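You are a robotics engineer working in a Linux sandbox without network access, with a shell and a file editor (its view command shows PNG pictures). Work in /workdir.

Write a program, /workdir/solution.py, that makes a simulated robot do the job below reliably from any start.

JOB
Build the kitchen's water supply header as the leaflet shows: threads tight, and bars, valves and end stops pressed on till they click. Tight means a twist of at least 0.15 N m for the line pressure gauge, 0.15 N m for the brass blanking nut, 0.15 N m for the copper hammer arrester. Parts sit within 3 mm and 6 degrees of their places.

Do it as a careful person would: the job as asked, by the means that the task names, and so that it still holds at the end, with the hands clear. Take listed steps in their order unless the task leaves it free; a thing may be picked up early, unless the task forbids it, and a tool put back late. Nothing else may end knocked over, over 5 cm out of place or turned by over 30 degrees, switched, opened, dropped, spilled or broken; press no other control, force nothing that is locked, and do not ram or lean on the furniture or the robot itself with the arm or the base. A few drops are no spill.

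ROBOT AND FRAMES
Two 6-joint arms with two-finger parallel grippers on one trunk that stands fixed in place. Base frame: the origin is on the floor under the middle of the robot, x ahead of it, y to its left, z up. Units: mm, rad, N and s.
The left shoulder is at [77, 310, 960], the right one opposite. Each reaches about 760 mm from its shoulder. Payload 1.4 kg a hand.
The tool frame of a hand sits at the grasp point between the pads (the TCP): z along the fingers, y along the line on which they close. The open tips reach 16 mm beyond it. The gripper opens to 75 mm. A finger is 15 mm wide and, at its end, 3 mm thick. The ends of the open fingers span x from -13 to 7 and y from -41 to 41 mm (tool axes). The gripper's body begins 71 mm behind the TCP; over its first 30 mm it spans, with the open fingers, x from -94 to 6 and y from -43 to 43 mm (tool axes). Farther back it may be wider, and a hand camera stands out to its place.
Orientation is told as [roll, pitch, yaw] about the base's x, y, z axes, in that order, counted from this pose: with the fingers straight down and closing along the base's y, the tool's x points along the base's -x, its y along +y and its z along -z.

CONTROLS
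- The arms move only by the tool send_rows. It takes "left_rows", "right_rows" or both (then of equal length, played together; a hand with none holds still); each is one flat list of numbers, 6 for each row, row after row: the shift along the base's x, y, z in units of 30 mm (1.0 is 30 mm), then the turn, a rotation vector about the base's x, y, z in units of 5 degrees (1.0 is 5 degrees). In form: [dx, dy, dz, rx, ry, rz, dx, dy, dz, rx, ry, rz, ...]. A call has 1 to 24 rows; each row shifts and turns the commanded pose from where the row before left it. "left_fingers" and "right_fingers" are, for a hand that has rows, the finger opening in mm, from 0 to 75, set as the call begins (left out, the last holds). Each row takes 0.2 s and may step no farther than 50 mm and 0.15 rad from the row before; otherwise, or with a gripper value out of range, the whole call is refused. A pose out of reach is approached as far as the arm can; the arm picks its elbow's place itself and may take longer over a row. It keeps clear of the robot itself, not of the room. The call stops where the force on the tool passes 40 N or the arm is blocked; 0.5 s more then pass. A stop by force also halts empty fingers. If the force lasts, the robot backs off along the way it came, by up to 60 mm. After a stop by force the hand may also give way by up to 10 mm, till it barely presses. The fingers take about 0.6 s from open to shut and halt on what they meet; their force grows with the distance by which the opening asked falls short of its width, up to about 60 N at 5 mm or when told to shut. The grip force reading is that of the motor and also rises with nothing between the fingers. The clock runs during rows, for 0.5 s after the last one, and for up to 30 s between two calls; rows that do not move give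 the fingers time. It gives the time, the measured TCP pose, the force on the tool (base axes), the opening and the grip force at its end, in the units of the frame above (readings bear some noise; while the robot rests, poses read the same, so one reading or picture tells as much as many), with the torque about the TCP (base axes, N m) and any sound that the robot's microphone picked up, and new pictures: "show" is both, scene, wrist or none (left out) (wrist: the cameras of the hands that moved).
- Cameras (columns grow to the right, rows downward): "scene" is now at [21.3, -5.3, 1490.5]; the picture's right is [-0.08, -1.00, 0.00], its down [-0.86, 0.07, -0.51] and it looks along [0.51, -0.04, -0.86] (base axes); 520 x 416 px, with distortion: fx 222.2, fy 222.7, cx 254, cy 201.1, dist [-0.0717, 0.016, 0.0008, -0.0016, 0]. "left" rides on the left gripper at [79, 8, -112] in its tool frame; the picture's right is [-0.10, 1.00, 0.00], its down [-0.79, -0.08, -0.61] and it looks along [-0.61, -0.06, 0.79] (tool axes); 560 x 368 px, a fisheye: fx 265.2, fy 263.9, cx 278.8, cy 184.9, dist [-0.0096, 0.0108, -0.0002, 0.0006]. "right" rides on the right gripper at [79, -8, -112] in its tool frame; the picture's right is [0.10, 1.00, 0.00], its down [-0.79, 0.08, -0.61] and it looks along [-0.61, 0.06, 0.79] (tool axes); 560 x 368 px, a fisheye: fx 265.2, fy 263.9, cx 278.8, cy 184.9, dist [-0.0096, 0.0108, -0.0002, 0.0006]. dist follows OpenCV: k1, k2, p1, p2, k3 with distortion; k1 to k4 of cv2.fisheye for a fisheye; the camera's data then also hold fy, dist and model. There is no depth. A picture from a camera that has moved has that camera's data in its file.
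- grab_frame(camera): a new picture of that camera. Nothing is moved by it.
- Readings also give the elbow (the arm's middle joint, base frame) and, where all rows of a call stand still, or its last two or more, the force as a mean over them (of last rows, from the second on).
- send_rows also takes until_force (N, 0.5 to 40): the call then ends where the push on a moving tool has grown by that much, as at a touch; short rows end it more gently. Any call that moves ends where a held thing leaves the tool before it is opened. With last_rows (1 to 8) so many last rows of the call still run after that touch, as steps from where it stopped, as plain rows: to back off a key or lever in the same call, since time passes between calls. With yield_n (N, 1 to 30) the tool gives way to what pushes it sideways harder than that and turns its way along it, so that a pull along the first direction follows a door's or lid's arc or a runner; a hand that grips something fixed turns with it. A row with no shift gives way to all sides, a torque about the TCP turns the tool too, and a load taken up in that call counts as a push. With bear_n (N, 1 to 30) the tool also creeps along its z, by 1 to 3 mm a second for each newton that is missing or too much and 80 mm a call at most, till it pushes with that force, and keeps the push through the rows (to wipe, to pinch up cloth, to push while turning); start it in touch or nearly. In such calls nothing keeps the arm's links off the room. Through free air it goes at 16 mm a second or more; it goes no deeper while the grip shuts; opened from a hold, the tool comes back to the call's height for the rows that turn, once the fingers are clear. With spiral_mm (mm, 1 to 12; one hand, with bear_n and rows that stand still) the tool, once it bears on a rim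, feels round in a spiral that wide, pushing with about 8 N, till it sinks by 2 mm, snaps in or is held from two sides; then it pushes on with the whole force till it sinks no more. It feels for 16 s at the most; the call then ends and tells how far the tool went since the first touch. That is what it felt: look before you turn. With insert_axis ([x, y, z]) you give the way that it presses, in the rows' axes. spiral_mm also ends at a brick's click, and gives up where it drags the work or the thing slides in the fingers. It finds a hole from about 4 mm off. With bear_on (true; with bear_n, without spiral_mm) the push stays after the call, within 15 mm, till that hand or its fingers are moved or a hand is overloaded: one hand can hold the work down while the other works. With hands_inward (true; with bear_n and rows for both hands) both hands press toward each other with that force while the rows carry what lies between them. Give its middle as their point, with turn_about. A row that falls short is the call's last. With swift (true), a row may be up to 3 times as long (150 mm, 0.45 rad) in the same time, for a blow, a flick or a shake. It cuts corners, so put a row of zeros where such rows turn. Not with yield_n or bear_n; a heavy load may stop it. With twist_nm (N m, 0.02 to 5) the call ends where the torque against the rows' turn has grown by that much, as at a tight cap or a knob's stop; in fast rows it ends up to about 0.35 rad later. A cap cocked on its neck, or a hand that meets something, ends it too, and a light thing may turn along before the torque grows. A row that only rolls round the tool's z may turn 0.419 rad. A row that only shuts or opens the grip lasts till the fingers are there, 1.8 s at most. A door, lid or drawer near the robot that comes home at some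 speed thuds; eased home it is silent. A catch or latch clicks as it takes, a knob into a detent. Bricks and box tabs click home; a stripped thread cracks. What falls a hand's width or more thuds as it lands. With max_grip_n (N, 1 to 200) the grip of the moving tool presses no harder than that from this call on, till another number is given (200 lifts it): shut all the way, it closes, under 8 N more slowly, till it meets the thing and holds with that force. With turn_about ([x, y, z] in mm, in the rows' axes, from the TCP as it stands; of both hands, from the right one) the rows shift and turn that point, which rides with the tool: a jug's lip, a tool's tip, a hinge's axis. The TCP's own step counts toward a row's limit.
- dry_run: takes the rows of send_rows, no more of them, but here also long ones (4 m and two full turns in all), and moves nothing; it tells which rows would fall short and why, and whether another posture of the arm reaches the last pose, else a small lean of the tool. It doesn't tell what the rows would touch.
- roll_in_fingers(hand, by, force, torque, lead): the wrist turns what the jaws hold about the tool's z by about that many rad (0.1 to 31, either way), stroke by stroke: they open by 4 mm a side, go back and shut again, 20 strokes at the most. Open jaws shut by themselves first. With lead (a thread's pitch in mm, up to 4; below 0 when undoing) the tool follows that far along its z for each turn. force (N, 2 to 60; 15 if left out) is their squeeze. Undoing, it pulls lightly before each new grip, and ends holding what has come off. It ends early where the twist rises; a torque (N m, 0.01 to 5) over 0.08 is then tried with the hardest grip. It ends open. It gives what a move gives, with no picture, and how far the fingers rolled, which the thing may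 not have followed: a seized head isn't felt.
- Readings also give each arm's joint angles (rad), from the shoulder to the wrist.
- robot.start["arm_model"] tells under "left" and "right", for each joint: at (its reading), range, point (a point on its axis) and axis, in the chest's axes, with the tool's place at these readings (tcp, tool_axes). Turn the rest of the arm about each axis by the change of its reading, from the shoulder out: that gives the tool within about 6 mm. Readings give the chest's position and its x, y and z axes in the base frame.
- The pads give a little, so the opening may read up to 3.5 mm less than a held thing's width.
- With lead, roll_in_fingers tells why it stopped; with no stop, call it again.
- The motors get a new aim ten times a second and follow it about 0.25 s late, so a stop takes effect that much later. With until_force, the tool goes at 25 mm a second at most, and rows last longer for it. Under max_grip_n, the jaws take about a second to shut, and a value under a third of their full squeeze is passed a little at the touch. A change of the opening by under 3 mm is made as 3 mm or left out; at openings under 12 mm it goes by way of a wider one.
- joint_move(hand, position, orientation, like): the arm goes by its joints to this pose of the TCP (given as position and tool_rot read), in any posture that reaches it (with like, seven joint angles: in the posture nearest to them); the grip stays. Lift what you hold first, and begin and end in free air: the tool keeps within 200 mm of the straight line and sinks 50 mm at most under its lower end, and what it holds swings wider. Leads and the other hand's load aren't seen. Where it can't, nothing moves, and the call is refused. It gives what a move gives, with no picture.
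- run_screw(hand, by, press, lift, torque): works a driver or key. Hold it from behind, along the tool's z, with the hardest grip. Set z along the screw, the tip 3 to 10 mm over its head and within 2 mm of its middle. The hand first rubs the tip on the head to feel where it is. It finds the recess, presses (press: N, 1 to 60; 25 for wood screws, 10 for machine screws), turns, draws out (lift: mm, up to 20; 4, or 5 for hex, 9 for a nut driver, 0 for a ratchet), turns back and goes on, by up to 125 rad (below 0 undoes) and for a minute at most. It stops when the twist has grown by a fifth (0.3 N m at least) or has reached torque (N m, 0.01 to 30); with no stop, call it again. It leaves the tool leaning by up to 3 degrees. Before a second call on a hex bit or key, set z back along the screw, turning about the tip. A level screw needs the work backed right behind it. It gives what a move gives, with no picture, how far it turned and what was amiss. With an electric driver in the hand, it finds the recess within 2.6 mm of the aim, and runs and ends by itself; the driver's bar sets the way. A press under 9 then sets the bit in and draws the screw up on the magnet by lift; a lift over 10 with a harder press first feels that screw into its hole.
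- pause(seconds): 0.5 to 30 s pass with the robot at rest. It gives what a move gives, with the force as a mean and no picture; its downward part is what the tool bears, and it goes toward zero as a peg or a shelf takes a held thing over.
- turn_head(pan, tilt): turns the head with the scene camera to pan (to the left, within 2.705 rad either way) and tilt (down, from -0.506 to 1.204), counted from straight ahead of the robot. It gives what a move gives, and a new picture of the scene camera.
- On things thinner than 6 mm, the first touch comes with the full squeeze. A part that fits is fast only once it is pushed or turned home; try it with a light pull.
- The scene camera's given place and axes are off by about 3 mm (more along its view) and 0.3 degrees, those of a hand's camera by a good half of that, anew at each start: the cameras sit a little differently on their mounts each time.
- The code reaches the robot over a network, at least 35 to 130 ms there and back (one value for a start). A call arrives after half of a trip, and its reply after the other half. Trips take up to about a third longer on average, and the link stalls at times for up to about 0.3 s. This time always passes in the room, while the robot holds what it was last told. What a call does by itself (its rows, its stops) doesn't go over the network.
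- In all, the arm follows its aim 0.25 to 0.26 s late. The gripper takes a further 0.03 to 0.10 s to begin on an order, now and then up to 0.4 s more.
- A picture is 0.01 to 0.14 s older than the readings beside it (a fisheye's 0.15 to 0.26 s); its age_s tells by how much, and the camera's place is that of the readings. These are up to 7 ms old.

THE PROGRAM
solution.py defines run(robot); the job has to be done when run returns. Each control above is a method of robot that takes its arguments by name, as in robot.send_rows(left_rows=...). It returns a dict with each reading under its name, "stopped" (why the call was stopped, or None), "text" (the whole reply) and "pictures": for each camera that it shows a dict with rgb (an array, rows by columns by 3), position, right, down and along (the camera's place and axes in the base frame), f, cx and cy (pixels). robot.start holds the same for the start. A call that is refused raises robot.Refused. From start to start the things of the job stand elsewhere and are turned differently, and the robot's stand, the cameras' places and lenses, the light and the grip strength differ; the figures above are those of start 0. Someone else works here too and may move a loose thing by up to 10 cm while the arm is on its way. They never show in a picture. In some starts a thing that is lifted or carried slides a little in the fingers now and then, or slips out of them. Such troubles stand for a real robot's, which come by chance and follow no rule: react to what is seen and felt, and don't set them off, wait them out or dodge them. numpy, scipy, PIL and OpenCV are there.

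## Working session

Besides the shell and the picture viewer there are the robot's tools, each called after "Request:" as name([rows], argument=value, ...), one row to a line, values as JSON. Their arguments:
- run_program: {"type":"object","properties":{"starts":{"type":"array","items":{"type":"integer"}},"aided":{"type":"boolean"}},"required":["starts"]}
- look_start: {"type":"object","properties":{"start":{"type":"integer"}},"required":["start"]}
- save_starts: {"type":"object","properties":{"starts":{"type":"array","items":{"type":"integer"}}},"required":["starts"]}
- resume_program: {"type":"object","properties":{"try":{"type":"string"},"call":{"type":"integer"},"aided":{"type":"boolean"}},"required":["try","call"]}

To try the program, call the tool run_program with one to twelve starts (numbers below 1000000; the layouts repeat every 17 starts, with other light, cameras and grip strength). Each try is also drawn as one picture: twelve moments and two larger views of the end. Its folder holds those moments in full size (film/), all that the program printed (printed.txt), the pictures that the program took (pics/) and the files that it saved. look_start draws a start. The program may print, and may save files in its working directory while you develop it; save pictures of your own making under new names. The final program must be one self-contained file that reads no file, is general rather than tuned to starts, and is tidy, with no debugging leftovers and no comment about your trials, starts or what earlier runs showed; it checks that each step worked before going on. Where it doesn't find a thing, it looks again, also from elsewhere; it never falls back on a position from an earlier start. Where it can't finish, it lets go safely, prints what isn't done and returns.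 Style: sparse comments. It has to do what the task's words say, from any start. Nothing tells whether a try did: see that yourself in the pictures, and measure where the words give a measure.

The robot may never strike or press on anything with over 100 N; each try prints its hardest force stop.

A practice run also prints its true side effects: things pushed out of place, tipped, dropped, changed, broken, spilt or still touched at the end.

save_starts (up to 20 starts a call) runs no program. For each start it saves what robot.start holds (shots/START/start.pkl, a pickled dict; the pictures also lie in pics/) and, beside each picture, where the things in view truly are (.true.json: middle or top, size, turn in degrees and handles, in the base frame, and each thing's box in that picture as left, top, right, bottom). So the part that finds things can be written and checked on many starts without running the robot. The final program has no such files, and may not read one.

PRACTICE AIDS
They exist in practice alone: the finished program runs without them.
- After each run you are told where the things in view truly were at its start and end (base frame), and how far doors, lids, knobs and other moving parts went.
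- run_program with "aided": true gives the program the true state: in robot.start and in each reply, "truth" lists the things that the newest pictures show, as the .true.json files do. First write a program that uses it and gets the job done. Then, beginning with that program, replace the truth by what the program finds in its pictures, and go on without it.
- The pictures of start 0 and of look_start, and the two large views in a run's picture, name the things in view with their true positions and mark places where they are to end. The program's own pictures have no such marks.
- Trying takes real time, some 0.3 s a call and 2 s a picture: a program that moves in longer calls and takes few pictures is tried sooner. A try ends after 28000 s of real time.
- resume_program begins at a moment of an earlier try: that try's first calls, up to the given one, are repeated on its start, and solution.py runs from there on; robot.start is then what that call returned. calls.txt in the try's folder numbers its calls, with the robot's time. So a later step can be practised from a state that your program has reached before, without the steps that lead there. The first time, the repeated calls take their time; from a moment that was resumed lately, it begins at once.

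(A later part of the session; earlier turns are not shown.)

```bash
cd /workdir; cat src/d_arm.py
```

```text
# ---------------------------------------------------------------- moving

class Trouble(Exception):
    pass


class Stopped(Trouble):
    """The robot ended a move early."""


def blend(A, B, count):
    step = difference(B, A)
    return [nudged(A, step * (i + 1) / count) for i in range(count)]


def subdivide(poses, mm, degrees):
    path = []
    for A, B in zip(poses, poses[1:]):
        step = difference(B, A)
        path += blend(A, B, int(max(norm(step[:3]) / mm, norm(step[3:]) / DEG / degrees)) + 1)
    return path


def hand_points(gap, sign):
    """Points on the skin of a hand; those of the fingers come first."""
    points = []
    for z, back, thickness in FINGER_SECTIONS:
        for x, y in itertools.product(np.linspace(7, back, 3 if z > -20 else 4), (0, thickness)):
            points += [[x, gap / 2 + y, z], [x, -gap / 2 - y, z]]
    points += itertools.product((6, -27, -60, -94), (-45, -22, 0, 22, 45), (-71, -101))
    points += itertools.product((-5, -85), (-30, 0, 30), (-140, -180))
    points += [[x, 8 * sign, -128] for x in (15, 30, 45, 60)]
    points += [[84, 8 * sign, -118] + 18 * unit(way) for way in itertools.product((-1, 0, 1), repeat=3) if any(way)]
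    return np.array(points, float)


FINGER_SECTIONS = ((16, -4, 3), (10, -9, 4.5), (3, -15, 6), (-5, -23, 8), (-15, -33, 10.5), (-27, -45, 14),
                   (-40, -64, 19), (-50, -94, 23.5), (-68, -94, 24))
FINGER_POINTS = 124
UNDERSIDE = np.vstack([RING * 36 - EZ * 31, RING[::3] * 19 - EZ * 40, -EZ * 42])
WEIGHTS = dict(bar=3.3, nut=0.5, gauge=0.8, arrester=1.0, valve=0.4, pipe=0.1, stop=0.3)


class Relief:
    """How high things stand over each spot, from the robot's own body to the leaflet's stands behind the board."""

    CELL, CORNER, SIZE = 2.0, np.array([170.0, -780.0]), (375, 780)
    ROOMS = (0, 2, 4, 6, 10, 16, 24)

    def __init__(self, solids, board):
        x, y = np.indices(self.SIZE) * self.CELL + (self.CORNER - board[:2])[:, None, None]
        behind = np.maximum(x - np.where(abs(y) < 455, 112, 210), 0)
        # The leaflet leans back on the left. The stand on the right faces away: a flat foot between two ribs, under an overhang.
        back = np.select([behind > 46, abs(y + 224) < 113], [np.maximum(4 * behind, 270), np.minimum(behind, 2)], 3 * behind)
        rise = np.where(y > 0, behind * np.where(behind > 46, 4, 1.7), back)
        heights = (board[2] - 18 + rise).astype(np.float32)
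        heights[:4] = BODY_HEIGHT
        for corners in sorted(solids, key=lambda c: c[:, 2].max()):
            cells = np.round((corners[:, :2] - self.CORNER)[:, ::-1] / self.CELL).astype(np.int32)
            cv2.fillConvexPoly(heights, cv2.convexHull(cells), float(corners[:, 2].max()))
        discs = [cv2.getStructuringElement(cv2.MORPH_ELLIPSE, (room + 1, room + 1)) for room in self.ROOMS]
        self.layers = np.stack([cv2.dilate(heights, disc) for disc in discs], -1)

    def over(self, points):
        cells = np.clip(np.round((points[..., :2] - self.CORNER) / self.CELL), 0, np.array(self.SIZE) - 1).astype(int)
        return self.layers[cells[..., 0], cells[..., 1]]

    def hides(self, point, eyes):
        sight = point + (eyes - point)[..., None, :] * np.linspace(0.05, 0.8, 40)[:, None]
        return (self.over(sight)[..., 0] > sight[..., 2]).any(-1)

    def clearance(self, points):
        """The room around each set of points; it only grows on the way up."""
        return np.minimum(points[..., 2:].astype(np.float32) - self.over(points), np.float32(self.ROOMS)).max(-1).min(-1)


class Arm:
    PLAY = np.array([0.11, 0, 0, 0, 0.05, 0]) * DEG
    SAG = np.array([0, 0.045, 0.07, 0.15, 0.15, 0]) * DEG
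    STIFFNESS, STRAIN = np.array([80, 80, 80, 10, 10, 10]), 17 * DEG
    FRICTION = np.array([0.13, 0.08, 0.14, 0.21, 0.21, 0.16]) * DEG
    SLACK = np.diag((np.array([0.06, 0.04, 0.04, 0.08, 0.06, 0.1]) * DEG) ** 2)

    def __init__(self, rig, side):
        start, world = rig.robot.start, rig.world
        self.rig, self.side, self.sign = rig, side, 1 if side == "left" else -1
        self.chain, self.home = Chain(start, side), tool_pose((280, self.sign * 465, 965), 0, 5 * DEG)
        self.given_mount = inverse(self.chain.start_tool) @ camera_pose(start["pictures"][side])
        self.offsets = world.add(Angles(), np.diag((np.array([1, 1, 1, 3, 2, 3]) * DEG) ** 2))
        self.base = world.add(Frame(pose(self.chain.points[0])), spread([6, 5, 3], [0.4, 0.7, 0.3]))
        self.mount = world.add(Frame(self.given_mount), spread(2, 0.2))
        self.q, self.read, self.aim = self.chain.start_q, self.chain.start_tool, self.chain.start_tool
        self.gap, self.play, self.travel = start[side + "_finger_gap"], np.zeros(6), 0.0
        self.force, self.torque, self.unsure, self.barred = np.zeros(3), np.zeros(3), 0.5, []
        self.last = Stance(self, self.bent(self.q), self.gap, world.add(Angles(), self.SLACK))
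        self.covers, self.load, self.shut, self.lead, self.wrench = {}, None, False, np.zeros(6), np.zeros(6)

    def cover(self, gap):
        return self.covers.get(round(gap)) or self.covers.setdefault(round(gap), hand_shape(round(gap)))

    def bent(self, q):
        strain = self.chain.solve(self.aim) - q
        strain -= np.clip(strain, -0.4 * DEG, 0.4 * DEG)
        return q + self.play + self.SAG * (self.chain.gravity(q) - self.STIFFNESS * strain)

    def pass_through(self, q):
        self.play = np.clip(self.play - (q - self.q), -self.PLAY, self.PLAY)
        self.travel += abs(q - self.q).max()
        self.q = q

    def note(self, read):
        self.read = read
        self.pass_through(self.chain.solve(read))

    @property
    def stance(self):
        if self.travel > 0.002 or abs(self.gap - self.last.gap) > 1:
            kept = 0.9 * np.exp(-self.travel / 0.3)
            slack = self.rig.world.add(Angles(kept * self.last.slack.value), (1 - kept ** 2) * self.SLACK,
                                       [(self.last.slack, kept * np.eye(6))])
            self.last, self.travel = Stance(self, self.bent(self.q), self.gap, slack), 0.0
        elif self.travel:
            self.last, self.travel = Stance(self, self.bent(self.q), self.gap, self.last.slack), 0.0
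        return self.last

    @property
    def T(self):
        return self.stance.tool()

    def true_joints(self, T):
        return self.chain.solve(pose(self.chain.points[0]) @ inverse(self.base.value) @ T)

    def true_pose(self, q):
        return self.base.value @ pose(-self.chain.points[0]) @ self.chain.forward(q)[0]

    def ease(self, T):
        """How far, in degrees, the joints stay from their limits and the elbow from being straight."""
        q = self.true_joints(T)
        q[..., 2] = np.minimum(q[..., 2], self.chain.solve(T)[..., 2])
        low = np.maximum(self.chain.low + np.maximum(self.offsets.value, 0), [-9, -9, 0.53, -9, -9, -9])
        high = self.chain.high + np.minimum(self.offsets.value, 0)
        return (np.minimum(q - low, high - q) * [1, 1, 0.7, 1, 1, 1]).min(-1) / DEG

    def torques(self, J, T, wrench):
        """What the motors add to carry the load and to put out a force and twist at the pads."""
        W = lever(T[:3, :3] @ PINCH).T @ (wrench * [1, 1, 1, 1000, 1000, 1000])
        if self.load:
            middle = apply(self.load.frame.value, self.load.shape.middle)
            W = W + lever(T[:3, :3] @ middle)[2] * WEIGHTS[self.load.kind]
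        return np.clip(J.T @ W / 1000, -self.STRAIN * self.STIFFNESS, self.STRAIN * self.STIFFNESS)

    def orders(self, path, wrenches):
        """For each true pose: the readings there, the orders that hold it, and the width of friction's band."""
        slack = 0.9 * self.stance.slack.value
        start = previous = self.true_joints(self.T)
        play, rows = self.play, []
        for T, wrench in zip(path, wrenches):
            if self.ease(T) < -4:
                raise Trouble(f"the {self.side} arm can't reach {np.round(T[:3, 3])}")
            q = self.true_joints(T)
            gravity, motor = self.chain.gravity(q), self.torques(self.chain.forward(q)[1], T, wrench)
            play = np.clip(play - (q - previous), -self.PLAY, self.PLAY)
            read = q - self.offsets.value - self.SAG * (gravity - motor) - play - slack * np.exp(-abs(q - start).max() / 0.3)
            rows.append((read, read + motor / self.STIFFNESS, self.FRICTION + 0.04 * abs(gravity - motor) * DEG * [0, 1, 0.5, 1, 0, 0]))
            previous = q
        return np.swapaxes(rows, 0, 1)

    def send(self, joints, rest=0, fingers=None, **options):
        """Plays these orders for the joints, one a row."""
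        aims = [self.aim]
        for q in joints:
            aims += subdivide([aims[-1], self.chain.forward(q)[0]], 49, 8.5)
        steps = [difference(B, A) for A, B in zip(aims, aims[1:])] + [np.zeros(6)] * rest
        if fingers is not None:
            self.shut = fingers == 0
            options[self.side + "_fingers"] = float(np.clip(fingers, 0, 75))
        for first in range(0, len(steps), 24):
            rows = np.array(steps[first:first + 24]) / np.r_[[30] * 3, [5 * DEG] * 3]
            reply = self.rig.call("send_rows", **{self.side + "_rows": rows.ravel().tolist()}, **options)
            self.aim = aims[min(first + 24, len(aims) - 1)]
            if reply["stopped"]:
                self.aim, self.unsure, self.wrench = self.read, 5.0, np.zeros(6)
                raise Stopped(reply["stopped"])

    def play_path(self, path, wrenches=None, free=False, **options):
        """Takes the tool through these true poses, one a row. In free air, the miss corrects later orders."""
        wrenches = np.zeros((len(path), 6)) if wrenches is None else wrenches
        reads, holds, bands = self.orders(path, wrenches)
        lead, joints = self.lead, []
        for read, before, hold, band in zip(reads, [self.q, *reads], holds, bands):
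            lead = np.clip(lead + (read - before) / (0.1 * DEG), -1, 1)
            joints.append(hold + lead * band)
        self.unsure = min(self.unsure + 0.05 + abs(reads[-1] - self.q).max(), max(self.unsure, 0.7))
        for q in reads[:-1]:
            self.pass_through(q)
        self.lead, self.wrench = lead, wrenches[-1]
        self.send(joints, **options)
        if free:
            self.unsure /= 1 + self.unsure
            self.aim = self.chain.forward(self.chain.solve(self.aim) - self.unsure * (reads[-1] - self.q))[0]

    def follow(self, poses, mm=40, degrees=7, **options):
        self.play_path(subdivide([self.T, *poses], mm, degrees), **options)

    def skin(self, gap=None):
        points = hand_points(self.gap if gap is None else gap, self.sign)
        return np.vstack([points, apply(self.load.frame.value, self.load.shape.skin)]) if self.load else points

    def room(self, T, relief, skin):
        """The room around the hand's skin, the wrist's motors and the forearm, at each of these poses."""
        _, J, joints = self.chain.forward(self.true_joints(T))
        elbow, wrist, neck = np.moveaxis(apply(self.base.value, joints[..., 2:5, :] - self.chain.points[0]), -2, 0)
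        centres = neck + 34 * J[..., 3:, 4] * self.chain.axes[4, 0], neck, wrist, 0.7 * wrist + 0.3 * elbow
        return relief.clearance(np.concatenate([carried(T, skin)] + [c[..., None, :] + UNDERSIDE for c in centres], -2))

    def way_out(self, T, relief, skin, least=0):
        """Poses from this one to where all is clear around the tool: straight up, and back where the reach ends."""
        slants = np.outer((0, 0.4, -0.4, 1, -1, 2, -2, 5, -5), unit(cross(EZ, T[:3, 1])))
        path, room, ease = [T], self.room(T, relief, skin), self.ease(T)
        while len(path) < 16:
            high = self.load or apply(path[-1], skin)[:, 2].min() > BENCH_HEIGHT + 60
            if high and room >= 16 and len(path) > least:
                break
            poses = np.array([shifted(path[-1], 9 * way) for way in unit(EZ + slants)])
            rooms, eases = self.room(poses, relief, skin), self.ease(poses)
            able = np.flatnonzero((eases >= min(ease, 0)) & (rooms >= min(room, 6) - 0.5))
            if not len(able):
                break
            path, room, ease = path + [poses[able[0]]], rooms[able[0]], eases[able[0]]
        return path

    def swing(self, A, B, relief, skin):
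        """A path by the joints that passes over everything; a load is carried low, lest it fall far."""
        a, b = self.true_joints(A), self.true_joints(B)
        middle = np.r_[(a[0] + b[0]) / 2, self.true_joints(self.home)[1:5], (a[5] + b[5]) / 2]
        lifts = np.arange(-15 if self.load else 0, 28)
        at_ends = self.room(np.array([A, B]), relief, skin).min() - 2

        def lifted(q, lift):
            q = q + lift[..., None] * np.array([0, -1.2, 0, 1.2, 0, 0]) * DEG
            q[..., 3] = np.clip(q[..., 3], min(a[3], b[3], -78 * DEG), max(a[3], b[3], 78 * DEG))
            return self.true_pose(q)

        for needed, corners in itertools.product((15, 5), ([a, b], [a, middle, b])):
            line = np.vstack([np.linspace(p, r, int(norm((r - p) * [70, 60, 50, 30, 25, 25])) + 2) for p, r in zip(corners, corners[1:])])
            blocked = self.room(lifted(line[:, None], lifts), relief, skin) < min(needed, at_ends)
            if not blocked[:, -1].any():
                floor = np.where(blocked, lifts + 1, lifts[0]).max(1)
                floor[[0, -1]], steps = 0, np.arange(len(line))
                lift = (floor - 0.8 * np.maximum(abs(steps[:, None] - steps) - 1, 0)).max(1)
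                return subdivide([A, *lifted(line, lift), B], 9, 3)
        raise Trouble(f"the {self.side} arm finds no free way")

    def go(self, goal, relief, fingers=None):
        """Rises clear, swings over, and comes down on the goal."""
        skin = self.skin(self.gap if fingers is None else fingers)
        up, down = self.way_out(self.T, relief, self.skin()), self.way_out(goal, relief, skin)
        if len(up) > 1:
            self.play_path(up[1:])
        mm, degrees = (22, 6) if self.load else (40, 7.5)
        way, path = self.swing(up[-1], down[-1], relief, skin), up[-1:]
        for T, following in zip(way, way[1:]):
            step = difference(following, path[-1])
            if norm(step[:3]) > mm or norm(step[3:]) > degrees * DEG:
                path.append(T)
        self.play_path(path[1:] + down[-1:] + down[::-1], free=True, fingers=fingers, rest=1)

    def creep(self, T, mm=0.8, tries=4, point=np.zeros(3)):
        """Works against the joints' friction till a point on the tool is where this pose puts it."""
        for attempt in range(tries + 1):
            miss = (apply(T, point) - apply(self.T, point)) * [1, 1, 0.4]
            if norm(miss) < mm * (1 + 0.15 * attempt) and norm(difference(T, self.T)[3:]) < 1.2 * DEG:
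                return True
            if attempt < tries:
                self.lead = np.zeros(6)
                self.play_path([T], free=True)
        return False

    def push(self, T, wrench, rows=4, **options):
        wrenches = np.linspace(self.wrench, np.r_[wrench, 0, 0, 0][:6], rows + 1)[1:]
        self.play_path([T] * rows, wrenches, **options)

    def set_fingers(self, gap, **options):
        self.send([], 1, gap, **options)


class Rig:
    def __init__(self, robot):
        self.robot, self.world, self.clicked = robot, World(), set()
        self.arms = self.left, self.right = Arm(self, "left"), Arm(self, "right")

    def call(self, name, **arguments):
        try:
            reply = getattr(self.robot, name)(**arguments)
        except self.robot.Refused as refusal:
            raise Trouble(f"{name} was refused: {refusal}")
        if any(line.startswith("heard") and ("snap" in line or "click" in line) for line in reply["text"].splitlines()):
            self.clicked |= {arm.load for arm in self.arms}
        for arm in self.arms:
            if arm.side + "_position" in reply:
                turn = Rotation.from_euler("xyz", reply[arm.side + "_tool_rot"]).as_matrix()
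                arm.note(pose(reply[arm.side + "_position"], turn @ FINGERS_DOWN))
                arm.gap = reply[arm.side + "_finger_gap"]
                arm.force, arm.torque = (np.array(reply[arm.side + k]) for k in ("_wrist_force", "_ft_torque"))
        return reply

    def shoot(self, arm):
        picture = self.call("grab_frame", camera=arm.side)["pictures"][arm.side]
        arm.note(camera_pose(picture) @ inverse(arm.given_mount))
        return Shot(picture, arm.mount, arm, {a: a.stance for a in self.arms})

    def overview(self, pan=0.0, tilt=0.95):
        picture = self.call("turn_head", pan=pan, tilt=tilt)["pictures"]["scene"]
        mount = self.world.add(Frame(camera_pose(picture)), spread(3, 0.3))
        return Shot(picture, mount, None, {a: a.stance for a in self.arms})

    def settle(self, shots=()):
        needed = [t.frame for t in self.world.things]
        for arm in self.arms:
            needed += [arm.offsets, arm.base, arm.mount, arm.last.slack]
        for shot in shots:
            needed += [shot.mount] + [stance.slack for stance in shot.stances.values()]
        self.world.settle(needed)

    def relief(self, without=()):
        things = [t for t in self.world.things if not t.holder and t not in without]
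        return Relief([apply(t.T, part) for t in things for part in t.shape.parts], self.world.things[0].p)

    def attach(self, thing, mate, T, noise):
        """Takes a thing to lie at this pose, as surely as its mate's pose is known."""
        thing.frame = self.world.add(Frame(T), noise, [(mate.frame, lever(T[:3, 3] - mate.p))])

    def rehome(self, thing, holder, noise):
        """Lets a thing ride on a hand from now on, or stay where it is."""
        T, slopes = thing.holder.stance.carry(thing.frame) if thing.holder else (thing.T, [(thing.frame, np.eye(6))])
        frame = Frame(T)
        if holder:
            frame.value = inverse(holder.T) @ T
            back = both(holder.T[:3, :3].T)
            slopes += [(u, -J) for u, J in holder.stance.carry(frame)[1] if u is not frame]
            slopes, noise = [(u, back @ J) for u, J in slopes], back @ noise @ back.T
        if thing.holder:
            thing.holder.load = None
        thing.frame, thing.holder = self.world.add(frame, noise, slopes), holder
        if holder:
            holder.load = thing
```

```bash
cd /workdir; cat src/e_plan.py src/h_job.py
```

```text
# ---------------------------------------------------------------- choosing grasps

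PINCH, SHALLOW_PINCH, TIP, NIP = np.array([[-1, 0, 8], [1, 0, 11.5], [1.5, 0, 16], [8, 0, 19]])
YAWS = np.arange(36) * 10 * DEG
SPINS = np.array([upright(0, yaw) for yaw in YAWS])
TURNED = (np.arange(36)[:, None] + np.arange(36)) % 36
WIDTHS = dict(bar=15.4, nut=27, gauge=49.2, arrester=24.6, valve=26, pipe=15.4, stop=24.6)
HEIGHTS = dict(nut=(14, 17, 20), gauge=(39, 43), arrester=(45, 60, 75), valve=(40, 46, 52), pipe=(52, 60, 68), stop=(16, 20))
LYING_HEIGHTS = dict(nut=(11.5, 14, 17), gauge=(39, 43), arrester=(21, 33, 45, 60, 75, 88),
                     valve=(2, 15, 29, 40, 46, 53.6, 56), pipe=(7, 20, 37, 52, 60, 68), stop=(13, 16, 20))
THREADED, KEYED = ("nut", "gauge", "arrester"), ("bar", "valve")


def stands(T):
    return T[2, 2] > 0.95


def lies(T):
    return abs(T[2, 2]) < 0.7


def spin_between(A, B):
    """The turn about a thing's axis that brings one grasp of it nearest to another."""
    M = B[:3, :3] @ A[:3, :3].T
    return upright(0, np.arctan2(M[1, 0] - M[0, 1], M[0, 0] + M[1, 1]))


def would_roll(thing, T):
    """A valve that lies free rolls till its lever is level or lower."""
    return thing.kind == "valve" and not thing.holder and lies(T) and 0.15 < T[2, 0] < 0.75


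def end_over_end(thing, T):
    return T @ pose(EZ * 2 * thing.shape.middle[2], rot(EX * np.pi))


def span(thing, grasp):
    """How wide a thing is between the pads: across it, or from end to end."""
    return 2 * thing.shape.middle[2] if abs(grasp[2, 1]) > 0.8 else WIDTHS[thing.kind]


def hides_lever(arm, thing, grasps, degrees):
    """Only from the front does the hand's camera tell well how a valve's lever is turned."""
    return (thing.kind == "valve") & (unit((grasps @ arm.given_mount)[..., :2, 3])[..., 0] < np.cos(degrees * DEG))


def pinch_points(thing, standing):
    """Where the pads may take a thing, and what speaks against each place."""
    if thing.kind == "bar":
        return [((PORTS[i], 0, 41), 0) for i in (1, 2) if FITTINGS[thing.colour][i] == "valve"]
    if standing:
        return [((0, 0, z), 0.25 * i * i) for i, z in enumerate(HEIGHTS[thing.kind])]
    return [((0, 0, z), float(not 3 < z < 2 * thing.shape.middle[2] - 3)) for z in LYING_HEIGHTS[thing.kind]]


def over_stroke(costs, steps):
    """The worst cost on a clockwise stroke of so many yaw steps."""
    return costs[..., (np.arange(36)[:, None] - np.arange(steps + 1)) % 36].max(-1)


def best(costs):
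    return np.unravel_index(costs.argmin(), costs.shape)


class Grasps:
    """The ways to hold a thing, each at all yaws around it, with a cost for each."""

    def __init__(self, thing, standing):
        tilts = np.arange(0, 76, 5) if standing else np.arange(-180, 180, 7.5)
        pinches = [(PINCH, 0)] + [(SHALLOW_PINCH, 1 if standing else 2)] * (not standing or thing.kind in ("nut", "stop"))
        pinches += [(TIP, 14)] * (not standing and thing.kind == "pipe")
        ways = [(pose(point) @ SPINS @ tool_pose(0, 0, tilt * DEG) @ pose(-pinch), cost + more)
                for point, cost in pinch_points(thing, standing) for pinch, more in pinches for tilt in tilts]
        if not standing and thing.kind in ("valve", "stop", "nut"):
            ways += [(pose(EZ * thing.shape.middle[2]) @ SPINS @ pose(R=rot(EX * way * np.pi / 2) @ FINGERS_DOWN) @ pose(-pinch), 1 + more)
                     for way in (1, -1) for pinch, more in pinches + [(TIP, 6), (NIP, 12)]]
        self.poses = np.array([poses for poses, _ in ways])
        self.widths = np.array([span(thing, G) for G in self.poses[:, 0]])
        hands = {width: [hand_shape(width + spare) for spare in (5, 16)] for width in set(self.widths)}
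        room = np.array([np.min([hand.distance((thing.shape.skin - G[:, None, :3, 3]) @ G[:, :3, :3]) for hand in hands[width]], (0, 2))
                         for G, width in zip(self.poses, self.widths)])
        self.base = np.where(room > 0.3, np.array([cost for _, cost in ways])[:, None], np.inf)

    def around(self, arm, T, relief):
        """What speaks against each grasp of a thing at this pose, from the reach and the room there."""
        tools = T @ self.poses
        tilt, lean = np.arccos(np.clip(-tools[..., 2, 2], -1, 1)), abs(tools[..., 2, 1])
        ease, room, able = np.zeros(tilt.shape), np.zeros(tilt.shape), (tilt < 76 * DEG) & (lean < 0.6)
        ease[able] = np.minimum(arm.ease(tools[able]), arm.ease(pose(EZ * 35) @ tools[able]) + 2)
        for width in set(self.widths):
            able = (ease > 1) & (self.widths == width)[:, None]
            room[able] = arm.room(tools[able], relief, hand_points(width + 7, arm.sign))
        awkward = 0.2 * tilt ** 2 + 8 * lean ** 2 + 14 * (lean > 0.45)
        awkward += 30 * sum(norm((tools - barred) * [50, 50, 50, 1], axis=(-2, -1)) < 22 for barred in arm.barred)
        with np.errstate(divide="ignore"):
            return (5 / np.maximum(ease - 1, 0)) ** 2 + (4 / np.maximum(room, 0)) ** 2 + awkward


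class Leg:
    """One trip of a thing in one hand; it ends at the thing's place or at a rest on the way."""

    def __init__(self, cost, start, arm, grasp, end, final):
        self.cost, self.start, self.arm, self.grasp, self.end, self.final = cost, start, arm, grasp, end, final


def rests(thing, board, relief, any_way, cost_of_rolling=np.inf):
    """Free places on the bench where a thing can be left for a new grasp, each with a cost for every spin about its axis."""
    def free(poses, footprint):
        points = np.array([apply(T, footprint) for T in poses])
        x, y, _ = np.moveaxis(points - board.p, -1, 0)
        clear = (relief.over(points)[..., -1] < board.p[2] - 16) & (x > -228) & (abs(y) < 530)
        return list(itertools.compress(poses, clear.all(1)))

    def thinned(poses, count):
        return poses[::len(poses) // count + 1]

    if thing.kind == "bar":
        poses = [upright(board.p + [x, y, -18], yaw) for x in (-205, -170, -135, -70) for y in range(-510, 511, 60) for yaw in YAWS[::3]]
        return [(T, np.where(YAWS > 0, np.inf, 0)) for T in thinned(free(poses, thing.shape.skin), 60)]
    poses = [upright(board.p + [x, y, -18]) for x in (-150, -190) for y in range(-160, 161, 40)]
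    spots = free(poses, RING * WIDTHS[thing.kind] * 0.7)
    if not any_way:
        return [(T, np.zeros(36)) for T in spots]
    found = [(T, np.zeros(36)) for T in thinned(spots, 6)]
    if thing.kind in ("valve", "stop", "nut", "gauge") and thing.T[2, 2] < -0.7:
        found += [(end_over_end(thing, T), np.zeros(36)) for T in thinned(spots, 4)]
    on_side = pose(EZ * WIDTHS[thing.kind] / 2, rot(EY * np.pi / 2)) @ pose(-EZ * thing.shape.middle[2])
    beds = free(poses, RING * thing.shape.reach) or free([shifted(T, -19 * EX) for T in poses], RING * 37)
    for spot, yaw in itertools.product(thinned(beds, 3), YAWS[::3]):
        T = spot @ upright(0, yaw) @ on_side
        rolls = (abs((T @ SPINS)[:, 2, 0] + 0.17) > 0.2) & (thing.kind == "valve")
        found.append((T, np.where(rolls, cost_of_rolling, 1 + np.sin(yaw) ** 2)))
    return found


def first_leg(arms, thing, starts, grasps, goal, board, relief, toll):
    """The first trip on the cheapest way from one of the starts to the goal, by rests that each cost a toll."""
    def costs(T):
        return np.array([grasps.around(arm, T, relief) for arm in arms], np.float32)

    taking, stations = np.array([grasps.base + costs(T) for T in starts]), []
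    spins = np.where((YAWS > 0) & (thing.kind in KEYED), np.inf, 0)
    eyes = (goal @ grasps.poses @ arms[0].given_mount)[..., :3, 3]
    blind = 30 * hides_lever(arms[0], thing, grasps.poses, 44) + 1.5 * relief.hides(apply(goal, EZ * 22), eyes)
    ends = [(goal, over_stroke(costs(goal), 3 * (thing.kind in THREADED)) + blind, spins)]
    for count in range(5):
        onward = np.min([(table[..., TURNED[:, left < np.inf]] + left[left < np.inf]).min(-1, initial=np.inf)
                         for _, table, left in ends], 0)
        if count == 4 or (taking + onward).min() < 1 + toll * (count + 1):
            break
        stations = stations or [(T, costs(T), extra) for T, extra in rests(thing, board, relief, not stands(thing.T))]
        leaving = (grasps.base + onward).astype(np.float32)
        useful = np.isfinite(leaving).any(-1)
        ends[1:] = [(T, table, toll + extra + (table[useful][:, TURNED] + leaving[useful][:, None]).min((0, 2), initial=np.inf))
                    for T, table, extra in stations]
    start, a, n, i = best(taking + onward)
    end, spin = best(np.array([table[a, n, TURNED[i]] + left for _, table, left in ends]))
    return Leg((taking + onward).min(), starts[start], arms[a], grasps.poses[n, i], ends[end][0] @ SPINS[spin], end == 0)


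def better_spots(arms, thing, grasps, board, relief):
    """The free shifts along the ground that bring a thing to where it can be gripped; the best first."""
    middle, skin, found = apply(thing.T, thing.shape.middle), thing.shape.skin, []
    core = apply(thing.T, skin - 10 * (skin - thing.shape.middle) / np.ptp(skin, axis=0))
    for way in RING:
        level = bottom = apply(thing.T, skin)[:, 2].min()
        for length in range(5, 116, 5):
            ground = relief.over(core + way * length)[:, 0].max()
            if ground > level + 4 or (middle + way * length - board.p)[0] < -190:
                break
            level = min(level, ground)
            if length in (25, 60, 115):
                T = shifted(thing.T, way * length + EZ * (level - bottom))
                found.append((min((grasps.base + grasps.around(arm, T, relief)).min() for arm in arms) + length / 40, way * length))
    return [shift for cost, shift in sorted(found, key=lambda spot: spot[0]) if cost < np.inf]


def raking(arms, thing, shift, relief, relief_without):
    """The cost, the arm, the pose behind a thing and the sweep by which shut fingers best give it this shift."""
    middle, skin, way = apply(thing.T, thing.shape.middle), apply(thing.T, thing.shape.skin), unit(shift)
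    behind = middle - way * ((middle - skin) @ way).max()
    places = np.array(list(itertools.product((7, 12, 18, 26), (-4, 0, 4))))
    turns = np.array([tool_pose(0, yaw, tilt * DEG) @ pose(R=rot(EX * lean * DEG)) @ pose(-TIP)
                      for yaw in YAWS[::2] for tilt in range(-48, 73, 12) for lean in range(-45, 46, 15)])
    starts = np.concatenate([pose(behind - way * back + EZ * up) @ turns for back, up in places])
    sweeps = np.repeat([pose(shift + way * (back - 4)) - pose() for back, _ in places], len(turns), 0)
    choices = []
    for arm in arms:
        hand = hand_points(7, arm.sign)
        leeway = np.min([arm.ease(tools) for tools in (starts, starts + sweeps, pose(EZ * 25) @ starts)], 0)
        for part in np.r_[0, np.linspace(1, 0.1, 10)]:
            able = leeway > 1
            leeway[able] = np.minimum(leeway[able], arm.room((starts + part * sweeps)[able], relief_without if part else relief, hand))
        costs = np.where(leeway > 1, 30 / np.maximum(leeway, 1) + np.repeat(places @ [0.2, 0.3], len(turns)) + 2 * starts[:, 2, 2], np.inf)
        choices.append((costs.min(), arm, starts[costs.argmin()], sweeps[costs.argmin(), :3, 3]))
    return min(choices, key=lambda choice: choice[0])
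# ---------------------------------------------------------------- the job

OUTLETS = (("red", 1), ("red", 0), ("blue", 1), ("blue", 2), ("blue", 0))
STEPS = ([("bar", "red", None), ("bar", "blue", None), ("nut", "red", 2), ("gauge", "blue", 3)]
         + [("valve", *outlet) for outlet in OUTLETS] + [("arrester", "red", 3)]
         + [(kind, *outlet) for kind in ("pipe", "stop") for outlet in OUTLETS])
ATTEMPTS = 10
DOUBTS_ON_MATE = dict(bar=spread([0.8, 0.8, 1], 0.4), valve=spread([0.4, 0.4, 1], [0.7, 0.7, 3]),
                      pipe=spread([0.3, 0.3, 0.4], [0.6, 0.6, 5]), stop=spread([2, 2, 0.7], [2, 2, 5]))


def part_for(step):
    kind, row, _ = step
    return kind, row if kind in ("bar", "valve", "pipe") else ""


def describe(step):
    kind, row, port = step
    return f"the {row} bar" if port is None else f"the {kind} at port {port + 1} of the {row} bar"


class Job(Finder):
    def __init__(self, robot):
        super().__init__(robot)
        self.parts, self.fitted = [], {}

    def take_stock(self):
        shots = self.survey()
        self.parts = [t for t in self.world.things if t.kind not in FLATS]
        missing = [part_for(step) for step in STEPS]
        for thing in self.parts:
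            missing.remove((thing.kind, thing.colour))
        # Parts with colours of their own come first, so that their brass isn't taken for the nut or a stop.
        for part in sorted(missing, key=lambda part: ("bar", "arrester", "gauge", "valve", "pipe", "nut", "stop").index(part[0])):
            self.parts.append(new_thing(*part))
            try:
                self.find(self.parts[-1], shots)
            except Trouble as trouble:
                self.recover(trouble)
        self.settle()

    def mate(self, step):
        kind, row, port = step
        if kind == "bar":
            return self.board
        return self.fitted[dict(pipe=("valve", row, port), stop=("pipe", row, port)).get(kind, ("bar", row, None))]

    def seat(self, step):
        kind, row, port = step
        if kind == "bar":
            return self.board.T @ upright([ROW if row == "red" else -ROW, 0, 8.4], -np.pi / 2)
        if kind in SEAT_OVER_VALVE:
            return upright(apply(self.fitted["valve", row, port].T, EZ * SEAT_OVER_VALVE[kind]))
        return self.mate(step).T @ upright([PORTS[port], 0, 27.8], -np.pi / 2)

    def in_place(self, thing, seat):
        off, turn = offsets(thing, seat), rotvec((inverse(seat) @ thing.T)[:3, :3])
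        self.trace("check", thing, off, turn / DEG)
        if thing.kind == "pipe":
            return mated(thing, seat) and off[0, 2] < 3
        return (norm(off[:, :2], axis=1).max() < 2.7 and off[:, 2].max() < (2.8 if thing in self.clicked else 1.8)
                and angle_between(thing.T[:3, 2], EZ) < 5.5 * DEG and (thing.kind == "stop" or abs(turn[2]) < 5 * DEG))

    def choose(self, step):
        """The loose part for this step that is the easiest to bring."""
        loose = [t for t in self.parts if (t.kind, t.colour) == part_for(step) and t not in self.fitted.values()]
        known = [t for t in loose if t in self.world.things]
        handy = [t for t in known if stands(t.T)] or known or loose[:1]
        return handy[0] if len(handy) == 1 else min(handy, key=lambda t: self.plan(t, self.seat(step)).cost)

    def fetch(self, thing, step):
        """Takes a part in a grip that suits its seat. Gives the arm, and the place as it is known at any time."""
        for toll in (2, 3, 4, 6, 8, 12, 16, 24):
            leg = self.plan(thing, self.seat(step), toll)
            self.trace("leg", thing, leg)
            if leg.cost > 70:
                self.rake(thing)
            if leg.cost == np.inf:
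                break
            if leg.start[:3, 2] @ thing.T[:3, 2] < 0:
                self.swap_ends(thing)
            end, seat = leg.end, self.seat(step)
            self.take(leg.arm, thing, leg.grasp)
            if thing.kind == "valve" and not leg.final and not lies(end):
                end = end @ spin_between(inverse(thing.frame.value), leg.grasp)
            if leg.final:
                return leg.arm, lambda: self.seat(step) @ inverse(seat) @ end
            self.set_down(leg.arm, end)
        thing.frame = None
        raise Lost(thing, "can't be taken where it was seen")

    def push_on(self, thing, step):
        started = mated(thing, self.seat(step))
        if not started:
            self.clicked.discard(thing)
        arm, place = self.fetch(thing, step)
        if not started:
            self.lower(arm, place, self.mate(step))
        self.press(arm, place)
        self.attach(thing, self.mate(step), place(), DOUBTS_ON_MATE[thing.kind])
        doubts = [spread(0.1, 0.1), spread([2, 2, 5], 1 if thing.kind in ("bar", "pipe") else 4)]
        if not self.look(arm, {thing: doubts, **self.leaning(self.mate(step), place())}):
            raise Lost(thing, "didn't stay on")
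        if not self.in_place(thing, self.seat(step)):
            raise Trouble(f"the {thing.name} isn't home")
        if thing.kind == "pipe":
            self.attach(thing, self.mate(step), place(), DOUBTS_ON_MATE["pipe"])
        if thing.kind != "pipe" and thing not in self.clicked:
            # A valve looks alike at both ends, but the wrong one slides home without a click.
            if thing.kind == "valve":
                self.swap_ends(thing)
                self.unknown_ends.discard(thing)
            raise Trouble(f"the {thing.name} hasn't clicked")

    def screw_on(self, thing, step):
        if not mated(thing, self.seat(step)):
            arm, place = self.fetch(thing, step)
            self.lower(arm, place, self.mate(step))
            self.catch_thread(arm, place)
        self.screw(thing, lambda: self.seat(step))

    def empty_hand(self, arm):
        if arm.load:
            arm.set_fingers(0)
            self.check_grip(arm)
            self.put_away(arm)
        elif arm.shut:
            self.let_go(arm)

    def let_go(self, arm):
        if arm.load:
            self.rehome(arm.load, None, spread(2, 3))
        arm.set_fingers(arm.gap + 10)
        self.withdraw(arm, arm.T)

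    def recover(self, trouble, tries=3):
        """Gets both hands empty and clear."""
        print(trouble)
        if isinstance(trouble, Lost) and trouble.thing in self.world.things:
            self.world.things.remove(trouble.thing)
        try:
            for arm in self.arms:
                if tries:
                    self.empty_hand(arm)
                elif arm.shut:
                    self.let_go(arm)
        except Trouble as further:
            if tries:
                self.recover(further, tries - 1)

    def mount(self, step):
        thing, vain_searches = self.choose(step), 0
        for _ in range(ATTEMPTS):
            try:
                if thing not in self.world.things:
                    self.find(thing, seat=self.seat(step))
                    if self.plan(thing, self.seat(step)).cost > 40:
                        thing = self.choose(step)
                (self.screw_on if thing.kind in THREADED else self.push_on)(thing, step)
                self.fitted[step] = thing
                return
            except Trouble as trouble:
                self.recover(trouble)
            vain_searches += not thing.frame
            if vain_searches == 3:
                break
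        raise Trouble(f"{describe(step)} won't go on")

    def stand_back(self):
        for arm in self.arms:
            try:
                self.go_home(arm)
            except Trouble as trouble:
                print(trouble)


def run(robot):
    job = Job(robot)
    try:
        job.take_stock()
        for step in STEPS:
            job.mount(step)
    except Exception as trouble:
        job.recover(trouble)
    if job.world.things:
        job.stand_back()
    left = [describe(step) for step in STEPS if step not in job.fitted]
    print("Not done: " + ", ".join(left) if left else "The header is built.")
```

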